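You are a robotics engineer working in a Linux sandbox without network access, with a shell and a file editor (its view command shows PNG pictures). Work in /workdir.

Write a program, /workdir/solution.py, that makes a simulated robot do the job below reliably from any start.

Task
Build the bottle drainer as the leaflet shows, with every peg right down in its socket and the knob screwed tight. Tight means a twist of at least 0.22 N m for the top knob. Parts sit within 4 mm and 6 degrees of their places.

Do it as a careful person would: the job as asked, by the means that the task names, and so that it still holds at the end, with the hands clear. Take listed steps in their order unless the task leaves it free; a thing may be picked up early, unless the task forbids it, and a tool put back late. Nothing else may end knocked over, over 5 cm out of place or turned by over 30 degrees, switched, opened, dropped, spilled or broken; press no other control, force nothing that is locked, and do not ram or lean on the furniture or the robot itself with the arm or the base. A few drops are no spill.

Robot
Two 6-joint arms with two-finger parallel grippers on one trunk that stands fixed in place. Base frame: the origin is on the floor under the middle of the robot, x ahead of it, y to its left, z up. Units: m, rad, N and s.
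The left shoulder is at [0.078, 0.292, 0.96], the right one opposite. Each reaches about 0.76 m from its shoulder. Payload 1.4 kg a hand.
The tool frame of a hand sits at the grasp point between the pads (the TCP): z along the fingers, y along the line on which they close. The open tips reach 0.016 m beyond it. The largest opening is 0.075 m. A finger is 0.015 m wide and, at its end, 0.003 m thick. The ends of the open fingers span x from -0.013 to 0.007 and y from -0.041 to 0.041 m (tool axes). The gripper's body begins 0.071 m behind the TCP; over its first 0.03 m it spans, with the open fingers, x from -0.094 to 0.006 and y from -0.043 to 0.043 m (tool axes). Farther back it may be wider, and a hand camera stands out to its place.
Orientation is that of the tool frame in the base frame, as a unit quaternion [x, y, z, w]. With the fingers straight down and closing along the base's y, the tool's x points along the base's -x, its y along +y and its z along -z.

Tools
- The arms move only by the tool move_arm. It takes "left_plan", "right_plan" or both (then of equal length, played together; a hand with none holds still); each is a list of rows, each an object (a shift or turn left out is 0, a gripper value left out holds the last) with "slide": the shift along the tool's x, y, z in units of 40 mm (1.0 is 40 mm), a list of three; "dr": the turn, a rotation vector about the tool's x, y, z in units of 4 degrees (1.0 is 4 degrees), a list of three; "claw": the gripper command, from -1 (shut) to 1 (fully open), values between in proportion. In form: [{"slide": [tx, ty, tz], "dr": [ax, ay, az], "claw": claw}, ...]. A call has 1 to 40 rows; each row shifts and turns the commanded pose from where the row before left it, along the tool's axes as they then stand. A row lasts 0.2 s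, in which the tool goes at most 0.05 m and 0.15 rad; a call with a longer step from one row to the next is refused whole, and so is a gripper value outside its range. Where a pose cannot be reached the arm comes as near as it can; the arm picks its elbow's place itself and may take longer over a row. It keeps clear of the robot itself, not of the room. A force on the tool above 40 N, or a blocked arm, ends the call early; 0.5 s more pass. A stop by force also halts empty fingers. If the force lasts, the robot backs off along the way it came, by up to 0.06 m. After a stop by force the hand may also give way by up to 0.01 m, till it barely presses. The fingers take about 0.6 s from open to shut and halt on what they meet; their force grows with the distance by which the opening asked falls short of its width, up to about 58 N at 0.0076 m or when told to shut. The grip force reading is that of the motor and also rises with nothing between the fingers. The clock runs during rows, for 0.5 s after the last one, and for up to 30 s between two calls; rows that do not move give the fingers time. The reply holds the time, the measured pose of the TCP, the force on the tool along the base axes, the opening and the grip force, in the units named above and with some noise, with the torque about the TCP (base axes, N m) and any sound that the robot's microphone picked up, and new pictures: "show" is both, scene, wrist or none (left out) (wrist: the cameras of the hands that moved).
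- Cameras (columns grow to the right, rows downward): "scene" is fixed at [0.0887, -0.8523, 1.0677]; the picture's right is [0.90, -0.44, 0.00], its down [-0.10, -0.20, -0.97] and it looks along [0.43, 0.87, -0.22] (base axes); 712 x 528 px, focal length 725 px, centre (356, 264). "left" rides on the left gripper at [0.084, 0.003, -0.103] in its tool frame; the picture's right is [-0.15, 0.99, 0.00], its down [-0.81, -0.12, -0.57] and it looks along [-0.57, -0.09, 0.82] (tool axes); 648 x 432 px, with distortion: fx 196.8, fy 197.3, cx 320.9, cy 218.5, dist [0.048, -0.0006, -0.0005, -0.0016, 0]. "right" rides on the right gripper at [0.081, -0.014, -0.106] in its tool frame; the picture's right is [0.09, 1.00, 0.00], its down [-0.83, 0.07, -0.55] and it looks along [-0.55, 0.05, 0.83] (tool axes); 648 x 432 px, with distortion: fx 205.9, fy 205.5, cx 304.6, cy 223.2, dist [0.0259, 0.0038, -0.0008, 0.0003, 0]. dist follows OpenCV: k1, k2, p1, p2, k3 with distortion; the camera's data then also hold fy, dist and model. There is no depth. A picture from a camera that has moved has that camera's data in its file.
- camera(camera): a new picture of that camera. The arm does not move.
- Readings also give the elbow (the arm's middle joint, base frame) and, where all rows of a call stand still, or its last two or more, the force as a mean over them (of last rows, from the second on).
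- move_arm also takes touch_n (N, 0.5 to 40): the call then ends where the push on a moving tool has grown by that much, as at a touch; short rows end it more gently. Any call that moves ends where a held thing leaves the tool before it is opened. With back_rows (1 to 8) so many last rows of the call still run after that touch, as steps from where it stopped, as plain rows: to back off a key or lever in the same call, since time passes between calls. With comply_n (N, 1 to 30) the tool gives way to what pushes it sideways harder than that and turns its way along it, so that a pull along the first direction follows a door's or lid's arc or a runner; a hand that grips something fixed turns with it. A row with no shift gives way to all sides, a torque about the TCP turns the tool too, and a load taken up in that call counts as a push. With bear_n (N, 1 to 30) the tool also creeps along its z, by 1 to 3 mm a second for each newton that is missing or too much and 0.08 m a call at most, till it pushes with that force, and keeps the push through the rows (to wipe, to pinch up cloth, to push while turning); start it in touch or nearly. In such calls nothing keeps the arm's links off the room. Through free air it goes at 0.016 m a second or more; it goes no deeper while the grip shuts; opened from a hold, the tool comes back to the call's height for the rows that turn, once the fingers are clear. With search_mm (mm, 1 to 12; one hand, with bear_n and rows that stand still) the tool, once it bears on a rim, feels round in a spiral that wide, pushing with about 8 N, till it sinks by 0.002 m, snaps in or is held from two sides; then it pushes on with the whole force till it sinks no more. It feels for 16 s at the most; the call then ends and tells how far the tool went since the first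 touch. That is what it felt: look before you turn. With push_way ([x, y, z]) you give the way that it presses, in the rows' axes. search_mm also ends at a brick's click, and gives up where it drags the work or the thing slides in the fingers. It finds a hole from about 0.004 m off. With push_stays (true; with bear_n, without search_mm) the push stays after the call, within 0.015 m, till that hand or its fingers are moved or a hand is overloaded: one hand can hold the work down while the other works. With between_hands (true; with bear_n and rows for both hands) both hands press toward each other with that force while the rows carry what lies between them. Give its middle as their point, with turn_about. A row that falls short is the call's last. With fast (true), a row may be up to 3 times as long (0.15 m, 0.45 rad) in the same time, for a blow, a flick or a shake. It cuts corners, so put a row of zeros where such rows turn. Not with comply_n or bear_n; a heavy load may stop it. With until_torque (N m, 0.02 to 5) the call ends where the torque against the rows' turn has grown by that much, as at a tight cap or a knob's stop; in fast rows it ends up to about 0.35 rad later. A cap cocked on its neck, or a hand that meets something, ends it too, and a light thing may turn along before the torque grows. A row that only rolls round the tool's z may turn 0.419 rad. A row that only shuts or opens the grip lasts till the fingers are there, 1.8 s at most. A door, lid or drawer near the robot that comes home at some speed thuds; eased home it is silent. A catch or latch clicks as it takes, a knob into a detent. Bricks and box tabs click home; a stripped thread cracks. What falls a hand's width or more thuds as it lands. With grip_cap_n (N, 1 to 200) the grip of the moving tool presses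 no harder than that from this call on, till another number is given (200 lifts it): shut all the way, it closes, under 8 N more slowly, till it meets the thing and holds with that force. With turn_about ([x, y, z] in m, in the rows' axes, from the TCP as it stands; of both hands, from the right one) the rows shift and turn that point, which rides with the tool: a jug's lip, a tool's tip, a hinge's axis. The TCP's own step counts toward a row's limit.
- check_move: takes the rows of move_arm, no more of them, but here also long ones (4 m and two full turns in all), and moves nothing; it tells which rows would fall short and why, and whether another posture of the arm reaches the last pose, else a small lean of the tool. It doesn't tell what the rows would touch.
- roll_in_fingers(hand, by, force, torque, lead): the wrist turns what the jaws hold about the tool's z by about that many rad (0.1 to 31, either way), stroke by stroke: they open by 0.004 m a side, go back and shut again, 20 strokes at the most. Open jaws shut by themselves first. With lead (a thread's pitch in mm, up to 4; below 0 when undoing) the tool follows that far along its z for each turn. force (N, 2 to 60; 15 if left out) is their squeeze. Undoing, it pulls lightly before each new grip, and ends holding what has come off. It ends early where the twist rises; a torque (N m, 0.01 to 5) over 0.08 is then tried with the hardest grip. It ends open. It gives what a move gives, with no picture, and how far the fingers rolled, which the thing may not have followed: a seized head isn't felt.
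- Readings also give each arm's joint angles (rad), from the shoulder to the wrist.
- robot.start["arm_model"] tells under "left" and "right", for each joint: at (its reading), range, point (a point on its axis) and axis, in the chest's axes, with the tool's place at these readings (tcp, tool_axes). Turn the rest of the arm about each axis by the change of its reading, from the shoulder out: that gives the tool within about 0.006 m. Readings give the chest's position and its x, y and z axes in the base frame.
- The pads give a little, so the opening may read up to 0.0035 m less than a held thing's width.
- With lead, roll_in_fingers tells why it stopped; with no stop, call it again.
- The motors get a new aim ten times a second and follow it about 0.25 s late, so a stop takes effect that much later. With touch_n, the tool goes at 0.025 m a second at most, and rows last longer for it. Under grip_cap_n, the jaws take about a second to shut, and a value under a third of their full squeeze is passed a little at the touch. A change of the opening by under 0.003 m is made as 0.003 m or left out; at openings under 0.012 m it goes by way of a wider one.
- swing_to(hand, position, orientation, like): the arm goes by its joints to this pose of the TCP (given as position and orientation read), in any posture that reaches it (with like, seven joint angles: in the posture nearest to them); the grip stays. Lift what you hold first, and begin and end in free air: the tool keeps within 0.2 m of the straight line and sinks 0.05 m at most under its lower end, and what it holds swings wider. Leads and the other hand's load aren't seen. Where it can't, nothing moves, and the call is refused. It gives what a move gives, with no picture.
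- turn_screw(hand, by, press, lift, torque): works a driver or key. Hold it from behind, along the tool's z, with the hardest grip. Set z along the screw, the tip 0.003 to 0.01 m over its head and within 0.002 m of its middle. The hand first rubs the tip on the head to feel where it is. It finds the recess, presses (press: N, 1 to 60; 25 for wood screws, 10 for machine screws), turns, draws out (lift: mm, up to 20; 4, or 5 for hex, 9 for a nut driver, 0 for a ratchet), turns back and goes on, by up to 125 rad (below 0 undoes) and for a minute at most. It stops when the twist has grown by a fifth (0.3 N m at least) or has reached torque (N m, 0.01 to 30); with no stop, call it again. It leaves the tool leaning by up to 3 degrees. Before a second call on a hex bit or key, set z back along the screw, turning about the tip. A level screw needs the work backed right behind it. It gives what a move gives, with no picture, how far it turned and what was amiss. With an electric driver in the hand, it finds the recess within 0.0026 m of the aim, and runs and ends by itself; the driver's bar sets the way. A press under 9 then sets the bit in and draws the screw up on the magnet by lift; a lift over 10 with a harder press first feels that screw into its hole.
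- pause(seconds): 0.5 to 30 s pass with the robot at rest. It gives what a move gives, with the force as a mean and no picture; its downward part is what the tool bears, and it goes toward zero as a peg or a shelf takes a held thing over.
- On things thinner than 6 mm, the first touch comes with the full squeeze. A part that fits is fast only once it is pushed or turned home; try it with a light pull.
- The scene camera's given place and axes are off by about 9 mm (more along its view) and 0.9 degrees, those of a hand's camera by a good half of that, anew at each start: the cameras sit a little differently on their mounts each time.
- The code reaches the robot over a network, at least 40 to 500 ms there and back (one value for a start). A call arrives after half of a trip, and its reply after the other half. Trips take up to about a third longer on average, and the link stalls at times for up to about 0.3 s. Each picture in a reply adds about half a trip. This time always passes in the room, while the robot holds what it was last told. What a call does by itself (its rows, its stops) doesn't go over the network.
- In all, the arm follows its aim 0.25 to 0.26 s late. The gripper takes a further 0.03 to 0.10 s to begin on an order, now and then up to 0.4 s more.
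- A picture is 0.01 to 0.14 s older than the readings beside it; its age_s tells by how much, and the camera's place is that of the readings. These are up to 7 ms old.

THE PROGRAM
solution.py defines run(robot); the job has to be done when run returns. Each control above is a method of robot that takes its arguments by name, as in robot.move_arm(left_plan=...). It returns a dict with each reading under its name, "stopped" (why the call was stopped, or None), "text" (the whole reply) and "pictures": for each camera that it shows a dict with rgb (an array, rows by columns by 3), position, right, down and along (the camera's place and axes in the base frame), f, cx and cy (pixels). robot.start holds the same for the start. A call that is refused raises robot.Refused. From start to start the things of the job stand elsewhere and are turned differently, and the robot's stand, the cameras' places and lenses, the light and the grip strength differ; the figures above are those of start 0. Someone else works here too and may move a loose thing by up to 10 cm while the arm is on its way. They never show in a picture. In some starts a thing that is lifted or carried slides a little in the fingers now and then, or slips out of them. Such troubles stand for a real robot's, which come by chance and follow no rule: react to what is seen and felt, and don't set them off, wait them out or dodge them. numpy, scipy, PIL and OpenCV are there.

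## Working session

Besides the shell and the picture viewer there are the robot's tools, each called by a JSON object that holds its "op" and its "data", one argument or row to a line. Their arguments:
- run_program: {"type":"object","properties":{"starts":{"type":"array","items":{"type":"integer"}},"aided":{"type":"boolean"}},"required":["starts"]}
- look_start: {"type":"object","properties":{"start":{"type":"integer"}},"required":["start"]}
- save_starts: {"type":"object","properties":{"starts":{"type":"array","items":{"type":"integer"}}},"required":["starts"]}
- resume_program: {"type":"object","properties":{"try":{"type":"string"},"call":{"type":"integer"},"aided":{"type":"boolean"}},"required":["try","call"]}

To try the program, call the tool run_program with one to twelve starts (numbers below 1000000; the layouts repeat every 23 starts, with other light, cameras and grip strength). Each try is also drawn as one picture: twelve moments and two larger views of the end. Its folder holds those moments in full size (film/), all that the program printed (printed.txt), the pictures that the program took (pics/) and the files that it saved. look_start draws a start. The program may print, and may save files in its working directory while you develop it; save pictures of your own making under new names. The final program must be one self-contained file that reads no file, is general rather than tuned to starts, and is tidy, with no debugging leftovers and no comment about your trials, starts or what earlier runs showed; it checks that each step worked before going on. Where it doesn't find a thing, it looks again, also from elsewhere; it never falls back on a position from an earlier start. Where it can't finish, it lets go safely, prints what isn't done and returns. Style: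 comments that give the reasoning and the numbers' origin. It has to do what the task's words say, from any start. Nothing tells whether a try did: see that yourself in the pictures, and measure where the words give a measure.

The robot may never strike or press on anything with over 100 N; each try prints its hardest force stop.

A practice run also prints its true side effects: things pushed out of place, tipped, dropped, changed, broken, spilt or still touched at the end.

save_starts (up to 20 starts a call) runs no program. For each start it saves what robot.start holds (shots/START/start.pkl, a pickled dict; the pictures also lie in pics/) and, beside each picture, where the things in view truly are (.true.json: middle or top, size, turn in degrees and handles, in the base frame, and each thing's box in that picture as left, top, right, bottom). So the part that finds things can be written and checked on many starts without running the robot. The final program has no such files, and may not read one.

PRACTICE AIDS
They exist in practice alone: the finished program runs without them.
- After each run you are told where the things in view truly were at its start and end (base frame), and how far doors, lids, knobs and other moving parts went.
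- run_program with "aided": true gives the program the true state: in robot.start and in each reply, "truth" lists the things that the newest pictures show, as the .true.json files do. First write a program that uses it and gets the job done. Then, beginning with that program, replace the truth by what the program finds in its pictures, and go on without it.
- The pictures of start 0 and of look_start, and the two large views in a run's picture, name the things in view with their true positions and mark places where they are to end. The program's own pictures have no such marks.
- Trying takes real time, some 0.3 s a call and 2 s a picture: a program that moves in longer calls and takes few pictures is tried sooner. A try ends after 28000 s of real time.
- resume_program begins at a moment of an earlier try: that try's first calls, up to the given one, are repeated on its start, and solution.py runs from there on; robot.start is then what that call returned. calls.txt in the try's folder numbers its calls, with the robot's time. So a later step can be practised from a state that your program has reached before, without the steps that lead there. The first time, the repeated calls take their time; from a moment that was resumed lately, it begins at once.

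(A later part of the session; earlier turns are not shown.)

View /workdir/dev/a1.jpg

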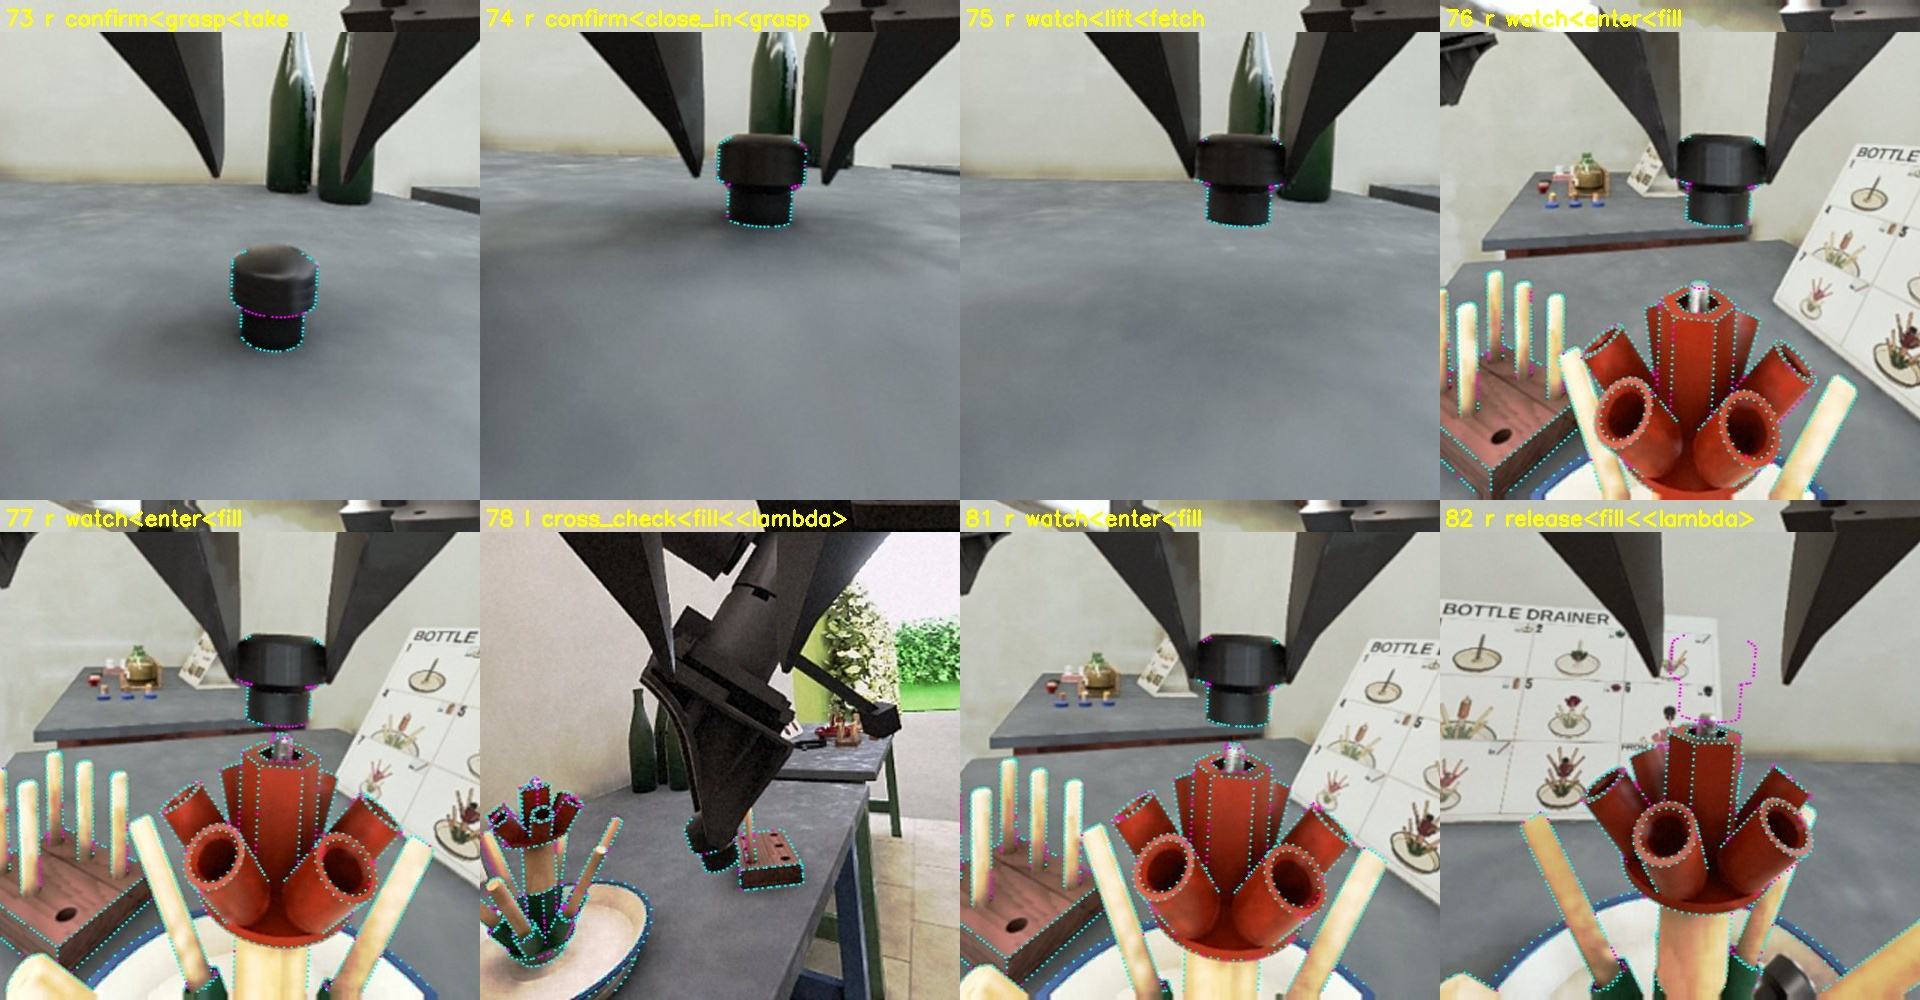

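View /workdir/dev/a.jpg

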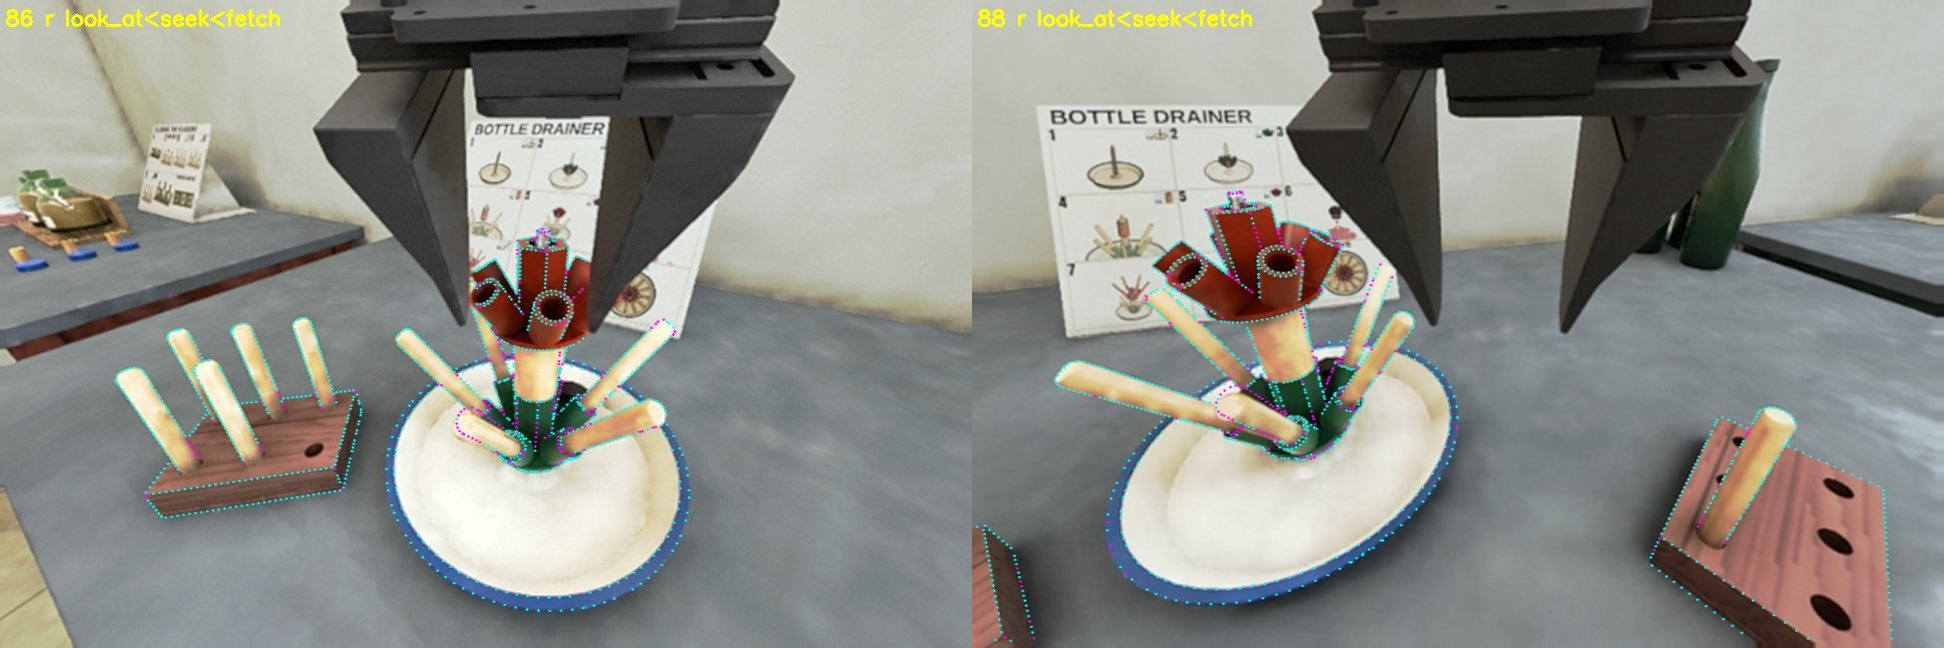

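```bash
cd /workdir/dev; grep -v -E "^LAG|cand |vs truth" ../runs/032_start68/dbg.txt | grep -E "TROUBLE|found|done fit peg . in the red|turned [^0]|swing plan" | cut -c1-170 | head -50;  grep -v -E "^LAG|cand |vs truth" ../runs/032_start68/dbg.txt | grep -A22 "done fit peg 4 in the red" | cut -c1-190
```

```text
   found dish [ 0.575 -0.077] 0.6
   found rack [0.514 0.152] 0.79
   found rack [ 0.53  -0.337] 0.62
   found green hub [ 0.407 -0.306] 0.5
   found red hub [0.564 0.344] 0.65
   found knob [0.714 0.274] 0.67
   found spacer [ 0.648 -0.295] 0.64
   found dish [ 0.553 -0.075] 0.59
   found rack [0.504 0.148] 0.8
   found rack [ 0.496 -0.327] 0.62
   found green hub [ 0.379 -0.291] 0.5
   found red hub [0.564 0.328] 0.65
   found knob [0.705 0.253] 0.67
   found spacer [ 0.631 -0.306] 0.64
   found knob [0.707 0.252] 0.63
   found dish [ 0.57  -0.069] 0.71
   found rack [0.514 0.152] 0.78
   found rack [ 0.507 -0.328] 0.72
   found green hub [ 0.386 -0.292] 0.5
   found red hub [0.573 0.334] 0.46
   found spacer [ 0.638 -0.3  ] 0.64
   found knob [0.707 0.255] 0.63
   found dish [ 0.551 -0.069] 0.71
   found rack [0.505 0.147] 0.78
   found rack [ 0.481 -0.317] 0.72
   found green hub [ 0.365 -0.278] 0.5
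   found red hub [0.567 0.322] 0.46
   found spacer [ 0.612 -0.293] 0.64
   found knob [0.71  0.249] 0.63
   found dish [ 0.555 -0.054] 0.7
   found rack [0.501 0.166] 0.77
   found spacer [ 0.64  -0.277] 0.7
   found knob [0.702 0.282] 0.59
   found rack [ 0.495 -0.315] 0.81
   found green hub [ 0.379 -0.281] 0.55
   found red hub [0.567 0.335] 0.47
   found dish [ 0.551 -0.064] 0.71
   found rack [0.502 0.154] 0.77
   found spacer [ 0.626 -0.283] 0.7
   found knob [0.703 0.261] 0.59
   found rack [ 0.496 -0.315] 0.8
   found green hub [ 0.379 -0.281] 0.55
   found red hub [0.567 0.331] 0.47
   found dish [ 0.547 -0.052] 0.69
   found rack [ 0.499 -0.309] 0.8
   found rack [0.489 0.166] 0.79
   found green hub [ 0.379 -0.28 ] 0.55
   found spacer [ 0.63  -0.277] 0.73
   found knob [0.69  0.278] 0.64
   found red hub [0.567 0.335] 0.47
done fit peg 4 in the red hub 1313.0
   costs [np.float64(inf), np.float64(1.8)] ('right', 50)
   better place [0.52 0.68 0.94 0.9  0.79 0.49 0.61 0.51 0.29 0.17 0.  ]
   swing plan knob -90 [0. 0. 0.] left 1.4 1 45
P160 c671 t1320 left confirm<grasp<shove [ 0.3  0.2 -0. ] dis 0.73/779 gre 0.86/130 red 0.72/562 spa 0.93/11 kno 0.48/49 rac 0.83/80 peg 0.90/38 peg 0.74/71 peg 0.82/90 peg 0.80/91 peg 0.87/
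P161 c673 t1323 left confirm<close_in<grasp [ 0.1  0.2 -0.2] dis 0.74/1041 gre 0.72/348 red 0.73/588 spa 0.82/34 kno 0.73/9 rac 0.77/107 peg 0.78/82 peg 0.90/66 peg 0.87/6 peg 0.86/92 peg 0.
   at grasp [-0.8  0.2 -1.8]
   shut 0.0333 0.0323
   walk 9 -18.2 5.4 [-11.9 -15.8   1.4] [ 7.6 -0.4 -6.4] 0.12 0.0
   walk 8 11.3 7.6 [-9.4 -6.5 -0.5] [-3.3 -5.7 -6.3] 0.16 0.0
   walk 8 -4.6 6.7 [-2.5 -5.5  1.4] [ 9.6  1.8 -6.6] -0.07 0.0
   walk 7 2.2 7.2 [-4.1  1.6 -1.3] [-6.6 -2.9 -5.1] 0.22 0.0
   walk 6 -14.8 4.2 [ -7.6 -13.8   1.2] [ 6.9  1.3 -5.6] 0.21 0.0
   walk 5 13.6 6.9 [-12.9  -6.2  -1.2] [-7.6 -2.4 -7.9] 0.16 0.0
   walk 5 -5.1 5.9 [-2.4 -4.9  1. ] [ 8.7  1.3 -6. ] -0.01 0.0
   walk 4 5.5 7.0 [-7.1  0.3 -1.4] [-10.3  -0.3  -7.2] 0.2 0.0
   walk 3 -6.0 5.8 [-3.2 -5.2 -0.3] [ 2.6  4.2 -8.8] 0.36 0.0
   walk 2 4.1 6.6 [-5.8  1.  -0.9] [-10.1  -1.4  -5.6] 0.22 0.0
   walk 1 -8.3 4.9 [-4.9 -6.9 -0.9] [  1.    2.8 -10.4] 0.4 0.0
   walk 1 13.0 7.5 [-11.3  -6.6  -1. ] [-9.2 -1.4 -5.3] 0.13 0.0
   walk 1 -6.4 6.3 [-5.2 -3.8  1.1] [14.2  1.6 -6. ] -0.32 0.0
   walk 1 7.6 7.8 [-6.8 -3.4 -1.1] [-7.5 -3.1 -9.2] 0.02 0.0
   walk 1 -6.1 6.6 [-3.8 -5.3  0.6] [ 9.   2.4 -5.5] -0.06 0.0
```

```bash
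cd /workdir; ls; wc -l src/*.py; cat src/90_main.py
```

```text
dev
old
pics
runs
shots
solution.py
src
start0
   106 src/10_geom.py
   138 src/20_shape.py
   150 src/30_parts.py
   218 src/40_view.py
   145 src/50_kin.py
   250 src/55_bodies.py
   313 src/60_scene.py
   167 src/70_arm.py
   116 src/75_space.py
   143 src/80_job.py
   349 src/85_handle.py
   165 src/88_turn.py
   248 src/90_main.py
  2508 total
# ---------------------------------------------------------------- the job

class Job(Turner):
    """Works through the leaflet's steps; each step goes on from whatever state a mishap has left."""

    def __init__(self, robot):
        super().__init__(robot)
        scene = self.scene
        self.stack = {part: Seat(part.name, self.dish, shift((BOSS + k * STACK) * EZ), POST - BOSS - k * STACK)
                      for k, part in enumerate([scene.green, scene.spacer, scene.red, scene.knob])}
        self.sockets = {hub: [Seat('peg', hub, T @ shift(-SOCKET * EZ), SOCKET) for T in MOUTHS[hub.name]]
                        for hub in (scene.green, scene.red)}
        self.holes = [Seat('peg', rack, T, RACK_TOP - T[2, 3]) for rack in scene.racks for T in RACK_HOLES]
        self.spots = []     # places on the table from which parts were taken
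        self.home = None    # where the dish is meant to stand

    def steps(self):
        def part(thing):
            return [(f'fit the {thing.name}', lambda: self.fill([self.stack[thing]], 1))]

        def pegs(hub):
            return [(f'fit peg {n} in the {hub.name}', functools.partial(self.fill, self.sockets[hub], n))
                    for n in range(1, 7)] + [
                (f'look over the {hub.name}', lambda: self.inspect(hub)),
                (f'get every peg of the {hub.name} right down', lambda: self.fill(self.sockets[hub], 6))]

        scene = self.scene
        return [('raise the hands', self.wake), ('look over the table', self.survey), ('find the post', self.find_key),
                *part(scene.green), *pegs(scene.green), *part(scene.spacer), *part(scene.red), *part(scene.knob),
                ('screw the knob tight', lambda: self.tighten(self.stack[scene.knob])), *pegs(scene.red)]

    def held(self):
        return next(((arm, t) for arm in self.arms for t in self.scene.things if t.parent is arm.hand), None)

    def loose(self, name):
        fitted = [seat.part for seat in itertools.chain(self.stack.values(), *self.sockets.values())]
        return [t for t in self.scene.things if t.name == name and t not in fitted]

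    def in_the_way(self, pegs):
        """Those of the pegs that keep the hands from a part that comes later."""
        for part, seat in reversed(self.stack.items()):
            if part.parent is self.table:
                (now,), (free,) = self.options([part], [seat], [self.dish]), self.options([part], [seat], [self.dish, *pegs])
                log(1, '   way', part.name, round(now.cost, 1), round(free.cost, 1))
                if now.cost > free.cost + 2:
                    space = Space(self.scene, free.arm, self.opening(part.name))
                    balls = space.spheres(free.arm.hand.solve(LIFTS @ rigid(part.pose()) @ free.grip))
                    return [p for p in pegs if gaps(balls, p.shape.placed(p.pose()), 0.03).min() < 12 * MM]
        return []

    def plan(self, things, seats, easy=1.6):
        """The best way to bring one of the things to a seat; to make it easy, the drainer is turned or shifted."""
        for moves_left in range(4, -1, -1):
            options = self.options(things, seats)
            best = min(options, key=lambda option: option.cost)
            log(1, '   costs', [round(o.cost, 1) for o in options], best.arm and (best.arm.name, round(np.arctan2(-best.grip[2, 0], -best.grip[2, 2]) / DEG)))
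            change = moves_left and best.cost > easy and self.better_place(things, seats, best.cost)
            if not change:
                return best
            spin, move = change
            here = self.dish.pose()[:3, 3]
            if self.home is None or move.any() or norm(self.home - here) > 0.025:
                self.home = here + move
            handle = next(t for t in (self.scene.knob, self.scene.red, self.dish) if t.rides_on(self.dish))
            self.shove(handle, max(spin, -STROKE), (self.home - here) * [1, 1, 0])

    def track_down(self, peg, seats):
        """Looks for a fallen peg near where it fell; it may have dropped into a hole or a socket."""
        with contextlib.suppress(Trouble):
            self.seek([peg], views=4)
        for seat in self.holes + seats if peg.parent else ():
            T = inv(seat.pose(0)) @ peg.pose()
            if angle(T[:3, 2], EZ) < 15 * DEG and norm(apply(inv(seat.pose(0)), peg.middle)[:2]) < 12 * MM:
                seat.put(peg, 0, 0)
                raise Trouble(f'the peg has dropped into the {seat.parent.name}')

    def choices(self, seats):
        """The parts that may go into these seats, in groups: the most urgent first."""
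        def cost(thing):
            return min(option.cost for option in self.options([thing], seats))

        things = [t for t in self.loose(seats[0].name) if self.scene.located(t)]
        for thing in things:
            if thing.lying:
                before = cost(thing)
                thing.flip()
                if cost(thing) > before:
                    thing.flip()
                yield [thing]
        upright = [t for t in things if not t.lying]
        if seats[0].name == 'peg':
            yield self.in_the_way(upright)
        yield upright

    def fetch(self, seats):
        """Finds, takes and lifts a part for one of these seats."""
        name = seats[0].name
        self.seek([self.dish])
        for peg in self.scene.pegs:
            if not peg.parent and name == 'peg':
                self.track_down(peg, seats)
        self.seek(self.loose(name))
        for things in filter(None, self.choices(seats)):
            cost, arm, thing, grip, _ = self.plan(things, seats)
            if np.isfinite(cost):
                if thing.parent is self.table and not thing.lying:
                    self.spots.append(thing.in_parent())
                self.take(arm, thing, grip)
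                return self.lift(arm, thing)
        for thing in self.loose(name):
            if thing.lying:     # something else may have been taken for it
                thing.fall()
        raise Trouble(f'no hand can bring the {name} to its seat')

    def easiest(self, arm, thing, seats):
        """Of these seats, the one to which a part is brought most easily as it is held; None if to none."""
        space = Space(self.scene, arm, self.opening(thing.name), [thing], alone=True)
        costs = [seat.costs(space, inv(thing.in_parent())[None])[0, ::seat.period].min() for seat in seats]
        return seats[np.argmin(costs)] if np.isfinite(costs).any() else None

    def set_down(self):
        """Puts a held part back where a part has stood; a peg into a rack or, failing that, on top of one."""
        if not self.held():
            return
        arm, thing = self.held()
        self.tries += 1
        seats = [Seat(thing.name, self.table, T, 0) for T in self.spots]
        if thing.name == 'peg':
            seats += [Seat('peg', rack, shift((0, y, RACK_TOP)), 0) for rack in self.scene.racks for y in mm(-22, 22)]
            seats = self.holes if self.tries < len(ASIDE) + 4 else seats
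        seat = self.easiest(arm, thing, [seat for seat in seats if self.vacant(seat, thing)])
        if not seat:
            raise Trouble(f'there is no place to put the {thing.name} down')
        self.enter(arm, thing, seat)
        self.lower(arm, thing, seat)
        self.release(arm, thing, seat)

    def vacant(self, seat, thing):
        solids = merge(t.shape.placed(t.pose()) for t in self.scene.known() if t not in (thing, seat.parent))
        return gaps(carry(seat.pose(0), thing.shape.balls), solids, 0.01).min() > 5 * MM

    def fill(self, seats, count):
        """Fits parts till so many of these seats are filled, and checks that each is right down."""
        while True:
            if not self.held():
                for seat in seats:
                    self.settle(seat)
            free = [seat for seat in seats if not seat.part]
            if len(seats) - len(free) >= count:
                return
            if not self.held():
                self.fetch(free)
            arm, thing = self.held()
            if self.tries and thing.name not in MOUTHS:
                self.cross_check(arm, thing)
            self.tries += 1
            seat = self.easiest(arm, thing, free)
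            if not seat or self.tries >= len(ASIDE):
                self.set_down()
                raise Trouble(f"the {thing.name} couldn't be fitted as it sat in the fingers")
            self.enter(arm, thing, seat)
            {'peg': self.press_home, 'knob': self.start_knob}.get(thing.name, self.lower)(arm, thing, seat)
            self.release(arm, thing, seat)

    def settle(self, seat):
        """Looks till one view shows a part right down or three show that it isn't; then takes hold of it again."""
        thing, heights = seat.part, []
        if not thing or seat.checked:
            return
        point = apply(thing.pose(), GRIPS[thing.name].height * EZ)
        for aside, arm in itertools.product((0, 40, -40), self.nearest(point)):
            with contextlib.suppress(NoWay):
                height = self.gauge(self.look_at(arm, point, 0.18, 35 * DEG, aside * DEG), seat)
                heights += [] if np.isnan(height) else [height]
            if len(heights) == 3 or min(heights, default=1) < seat.allowed:
                break
        # Where the pictures can't tell, it counts that the part was felt to go in.
        seat.checked = len(heights) < 3 or min(heights) < seat.allowed
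        if seat.checked:
            return
        if np.isinf(np.median(heights)):
            seat.part = None
            thing.fall()
            raise Trouble(f'the {thing.name} is not in its seat')
        seat.repairs += 1
        option = self.plan([thing], [seat], easy=4)
        if np.isinf(option.cost):
            raise Trouble(f'the {thing.name} is not right down, and no hand can get at it')
        self.take(option.arm, thing, option.grip, unit(thing.pose()[:3, 2]))
        seat.part, self.over = None, seat
        if thing.name == 'peg':     # pulling it out would lift a loose hub, so it is set straight and pushed again
            self.press_home(option.arm, thing, seat)
            self.release(option.arm, thing, seat)
        else:
            self.lift(option.arm, thing, 20 * MM - seat.offset(thing)[2])
        raise Trouble(f'the {thing.name} was not right down')

    def inspect(self, hub):
        """Gauges all of a hub's pegs once more. One camera alone sees some of them end on, or not at all."""
        point, seats = apply(hub.pose(), 0.07 * EZ), self.sockets[hub]
        for arm in self.nearest(point):
            with contextlib.suppress(NoWay):
                view = seats and self.look_at(arm, point, 0.22, 35 * DEG)
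                for seat in seats:
                    seat.checked = self.gauge(view, seat) < seat.allowed
            seats = [seat for seat in seats if not seat.checked]

    def recover(self):
        """Frees the hands after a mishap; a part that is still held stays held."""
        for arm in self.arms:
            thing = next((t for t in self.scene.things if t.parent is arm.hand), None)
            if thing and not self.holds(arm, thing):
                # Over a seat it may have dropped into it; the next looks will tell.
                (self.over.receive if norm(self.over.offset(thing)[:2]) < 8 * MM else Thing.fall)(thing)
                thing = None
                arm.bear(0)
            if not thing and arm.opening == 0:
                arm.jaws(min(OPEN, arm.hand.gap + SLACK))
            self.back_off(arm)

    def persist(self, what, step, attempts=12):
        """Tries a step till it works."""
        for attempt in range(attempts):
            try:
                keep(self, '%03d' % DBG['calls'])
                self.recover()
                step()
                log(1, 'done', what, DBG['t'])
                return True
            except (Trouble, np.linalg.LinAlgError) as why:
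                print(f'Trying to {what}: {why}.')
                log(1, 'TROUBLE', what, why, 'P', DBG['n'], 'c', DBG['calls'], '<'.join(f.name for f in traceback.extract_tb(why.__traceback__)[::-1]))
        return False

    def clear_away(self):
        for arm in self.arms:
            self.park(arm)


def run(robot):
    robot = Spy(robot)  # dev
    job = Job(robot)
    steps = job.steps()
    while steps and job.persist(*steps[0]):
        steps.pop(0)
    job.persist('put down what is held', job.set_down)
    job.persist('clear the hands away', job.clear_away)
    print('Not done: ' + '; '.join(what for what, _ in steps) if steps else 'The drainer is built.')
```

```bash
cd /workdir; cat src/88_turn.py
```

```text
# ---------------------------------------------------------------- turning the knob and the dish
# The hand can't point straight down at the post's height, so it can't turn the knob by its wrist
# alone: the whole hand swings round the post instead.

STROKE = 120 * DEG      # about the most that an arm can swing round the post
STILL = np.zeros(3)
TIGHT = 0.5             # N m: the 0.22 asked for, and twice the 0.13 that the joints' friction can feign
SWAY = 20 * MM          # how far the dish is slid to and fro while it is turned
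NEAREST = 0.46          # with its middle no nearer than this x, the dish is clear of the table's edge


class Turner(Fitter):
    """Screws the knob, and turns or shifts the whole drainer to bring a seat within easy reach."""

    def arc(self, T, spin, move=STILL, steps=None):
        """The poses of something that goes round the post by spin while the post shifts by move."""
        k = np.linspace(0, 1, steps or 2 + int(abs(spin) / 0.11 + norm(move) / 0.005))
        foot = shift(self.dish.pose()[:3, 3])
        about = foot @ hinge(2, k * spin) @ inv(foot)
        about[:, :3, 3] += k[:, None] * move
        return about @ T[..., None, :, :]

    def plan_swing(self, handle, spin, move=STILL):
        """The arm and the grip on the handle that suit a swing best, and the share of it that they manage."""
        grips, plans = self.grips(handle)[0], []
        for arm in self.arms:
            taking = self.taking(arm, handle) + 0.3 * self.parked(arm)
            space = Space(self.scene, arm, self.opening(handle.name), self.scene.group(self.dish), alone=True)
            for share in (1, 0.75, 0.5, 0.3):
                poses = self.arc(rigid(handle.pose()) @ grips, share * spin, share * move, 5)
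                cost = taking + space.cost(np.concatenate([LIFTS[-1] @ poses[:, :, -1:], poses], axis=2))
                plans.append((cost.min() - 4 * np.log(share), arm, grips.reshape(-1, 4, 4)[cost.argmin()], share))
        cost, arm, grip, share = min(plans, key=lambda plan: plan[0])
        log(1, '   swing plan', handle.name, round(spin / DEG), move, arm.name, round(cost, 1), share, round(np.arccos(-grip[2, 2]) / DEG))
        if np.isinf(cost):
            raise Trouble(f"no hand can swing the {handle.name}")
        return arm, grip, share

    def let_go(self, arm, handle, spins, moved=True):
        """Opens the fingers after a swing, and finds by which of these angles the dish has turned."""
        arm.jaws(self.opening(handle.name))
        view, yaw = arm.view(), heading(self.dish.in_parent())
        self.dish.loosen(spread(3, 0, 0, 0))
        for hub in (self.scene.green, self.scene.red):
            if hub.parent is self.dish and moved:
                hub.loosen(spread(0.3, 0, 0.3, 2))      # the play on the hexagon
        self.scene.likeliest(view, self.dish, spins, lambda spin: self.dish.face(yaw + spin, 5 * DEG), 15)
        view = self.look(arm, view)
        log(1, '   turned', round(wrap(heading(self.dish.in_parent()) - yaw, 2 * np.pi) / DEG), self.dish.pose()[:2, 3])
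        compare(self)
        return view

    def swing(self, arm, spin, wrenches):
        """Swings a hand that grips the knob round the post."""
        try:
            arm.follow(self.arc(arm.hand.pose(), spin)[1:], wrenches=wrenches)
        finally:
            arm.way_out = LIFTS[-1] @ arm.hand.pose()
        log(1, '   swung', arm.force, arm.torque, arm.hand.gap)

    def dragged(self, arm, start):
        """How far a hand that grips the drainer has shifted the post since it had this pose."""
        post = np.r_[self.dish.pose()[:2, 3], start[2, 3]]
        return (apply(arm.hand.pose() @ inv(start), post) - post) * [1, 1, 0]

    def start_knob(self, arm, knob, seat):
        """Presses the knob on the stud and turns it; then tries with a light pull whether it has caught."""
        arm.slide(seat.hand(knob, -MM), MM, wrenches=seat.push(3))
        log(1, '   on stud', (seat.offset(knob) * 1e3).round(1), arm.force)
        self.swing(arm, -seat.sweep * 15 * DEG, seat.push(4))
        level = seat.offset(knob)[2]
        arm.slide(shift(8 * MM * EZ) @ arm.hand.pose(), 2 * MM)
        log(1, '   pulled', round((seat.offset(knob)[2] - level) * 1e3, 1), arm.force)
        if seat.offset(knob)[2] > level + 4 * MM:
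            raise Trouble('the knob has not caught the thread')

    def tighten(self, seat):
        """Screws the knob down stroke by stroke, till it is so tight that the dish turns along."""
        knob = seat.part
        arm, grip, share = self.plan_swing(knob, -STROKE)
        spin, levels = -share * STROKE, []
        self.grasp(arm, knob, grip)
        while True:
            start = arm.hand.pose()
            self.swing(arm, spin, seat.push(2))
            twist = arm.torque[2]
            knob.loosen(spread(0.1, 1, 0, 0))
            if twist > 0.25:
                self.dish.local = shift(self.dragged(arm, start)) @ self.dish.local
            self.let_go(arm, knob, np.linspace(0, spin, 13 if twist > 0.25 else 1), twist > 0.25)
            levels.append(seat.proud)
            log(1, '   knob', len(levels), round(seat.proud * 1e3, 1), twist)
            if twist > TIGHT:
                break
            # The thread takes it down by 1.25 mm a turn, through the 8 mm of the stud.
            if len(levels) * -spin > 10 * 2 * np.pi:
                raise Trouble('the knob does not get tight')
            arm.follow(self.arc(rigid(knob.pose()) @ grip, spin)[-2::-1], free=True)
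            arm.way_out = LIFTS[-1] @ arm.hand.pose()
            self.close_in(arm, knob, lambda lift: shift(lift * EZ) @ rigid(knob.pose()) @ grip)
        self.back_off(arm)
        if seat.proud > 3.5 * MM:
            raise Trouble('the knob is stuck above the red hub')

    def shove(self, handle, spin, move):
        """Turns the drainer clockwise, which keeps the knob tight, and shifts it.

        The heavy dish takes 0.75 N m to turn, and at 0.5 N m the post's hexagon pries the fingers
        open. While it slides it turns much more easily, so it is walked round, to and fro.
        """
        arm, grip, share = self.plan_swing(handle, spin, move)
        spin, move = share * spin, share * move
        sway = max(SWAY * Shape.ring(12), key=lambda m: self.room(m + move / 2) - 0.1 * m[0]) * (spin != 0)
        self.grasp(arm, handle, grip)
        stations = list(self.arc(arm.hand.pose(), spin, move, 2 + int(abs(spin) / (11 * DEG) + norm(move) / 0.02))[1:])
        lift, drag, gap = 0 if handle.name in MOUTHS else 7, 9, arm.hand.gap
        for step in range(2 * len(stations) + 4):
            start, target = arm.hand.pose(), shift(sway * (step % 2 == 0)) @ stations[0]
            way = unit((target - start)[:3, 3] * [1, 1, 0])
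            arm.slide(target, 5 * MM, wrenches=wrench(drag * way + lift * EZ, target[:3, 3], 0.4 * np.sign(spin) * EZ))
            turned = turn(rotvec(arm.hand.pose() @ inv(start)) * EZ)
            self.dish.local = shift(self.dragged(arm, start)) @ self.dish.local @ turned
            arm.way_out = LIFTS[-1] @ arm.hand.pose()
            # The arm gives by 3 mm for each newton of friction that wasn't allowed for.
            short = (target - arm.hand.pose())[:3, 3] @ way
            drag = np.clip(drag + 0.6 * short / (3 * MM), 3, 20)
            log(1, '   walk', len(stations), round(short * 1e3, 1), round(drag, 1), ((arm.hand.pose() - target)[:3, 3] * 1e3).round(1), arm.force, arm.torque[2], round((arm.hand.gap - gap) * 1e3, 1))
            if arm.hand.gap < gap + 0.9 * MM and short < 6 * MM:
                if len(stations) == 1 and (step % 2 or not spin):
                    break
                stations = stations[1:] or stations
        # Only the round knob can have slipped between the pads.
        slips = np.arange(0, -spin * (handle.name == 'knob') + DEG, 10 * DEG)
        self.let_go(arm, handle, slips)
        self.back_off(arm)

    def room(self, move):
        """The gap, up to 12 mm, that the dish would have to the things around it after a shift."""
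        solids = merge(t.shape.placed(t.pose()) for t in self.scene.known() if not t.rides_on(self.dish))
        rim = np.c_[RIM * Shape.ring(48) + 0.022 * EZ, np.full(48, 3 * MM)]
        return gaps(carry(shift(move) @ self.dish.pose(), rim), solids, 12 * MM).min()

    def free_moves(self):
        """The shifts of the dish, toward the robot or aside, for which there is room."""
        x, least = self.dish.pose()[0, 3], min(8 * MM, self.room(STILL))
        for way in Shape.ring(16)[4:13]:
            for move in way * np.arange(0.02, 0.15, 0.02)[:, None]:
                if x + move[0] < min(NEAREST, x - MM) or self.room(move) < least:
                    break
                yield move

    def better_place(self, things, seats, cost):
        """A turn (for pegs) or shift of the drainer after which the next part is much easier to fit, or None."""
        if things[0].name == 'peg':
            changes = [(-spin, STILL) for spin in np.arange(30, 360, 30) * DEG]
        else:
            changes = [(0.0, move) for move in self.free_moves()]
        here, merit = self.dish.local, []
        for spin, move in changes:
            self.dish.local = shift(move) @ here @ turn(spin * EZ)
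            costs = np.array([option.cost for option in self.options(things, seats)])
            merit.append(np.exp(-costs - 0.2 * abs(spin) - 12 * norm(move)).sum() * (costs.min() < cost - 1))
        self.dish.local = here
        log(1, '   better place', np.round(merit, 2))
        return changes[np.argmax(merit)] if any(merit) else None
```

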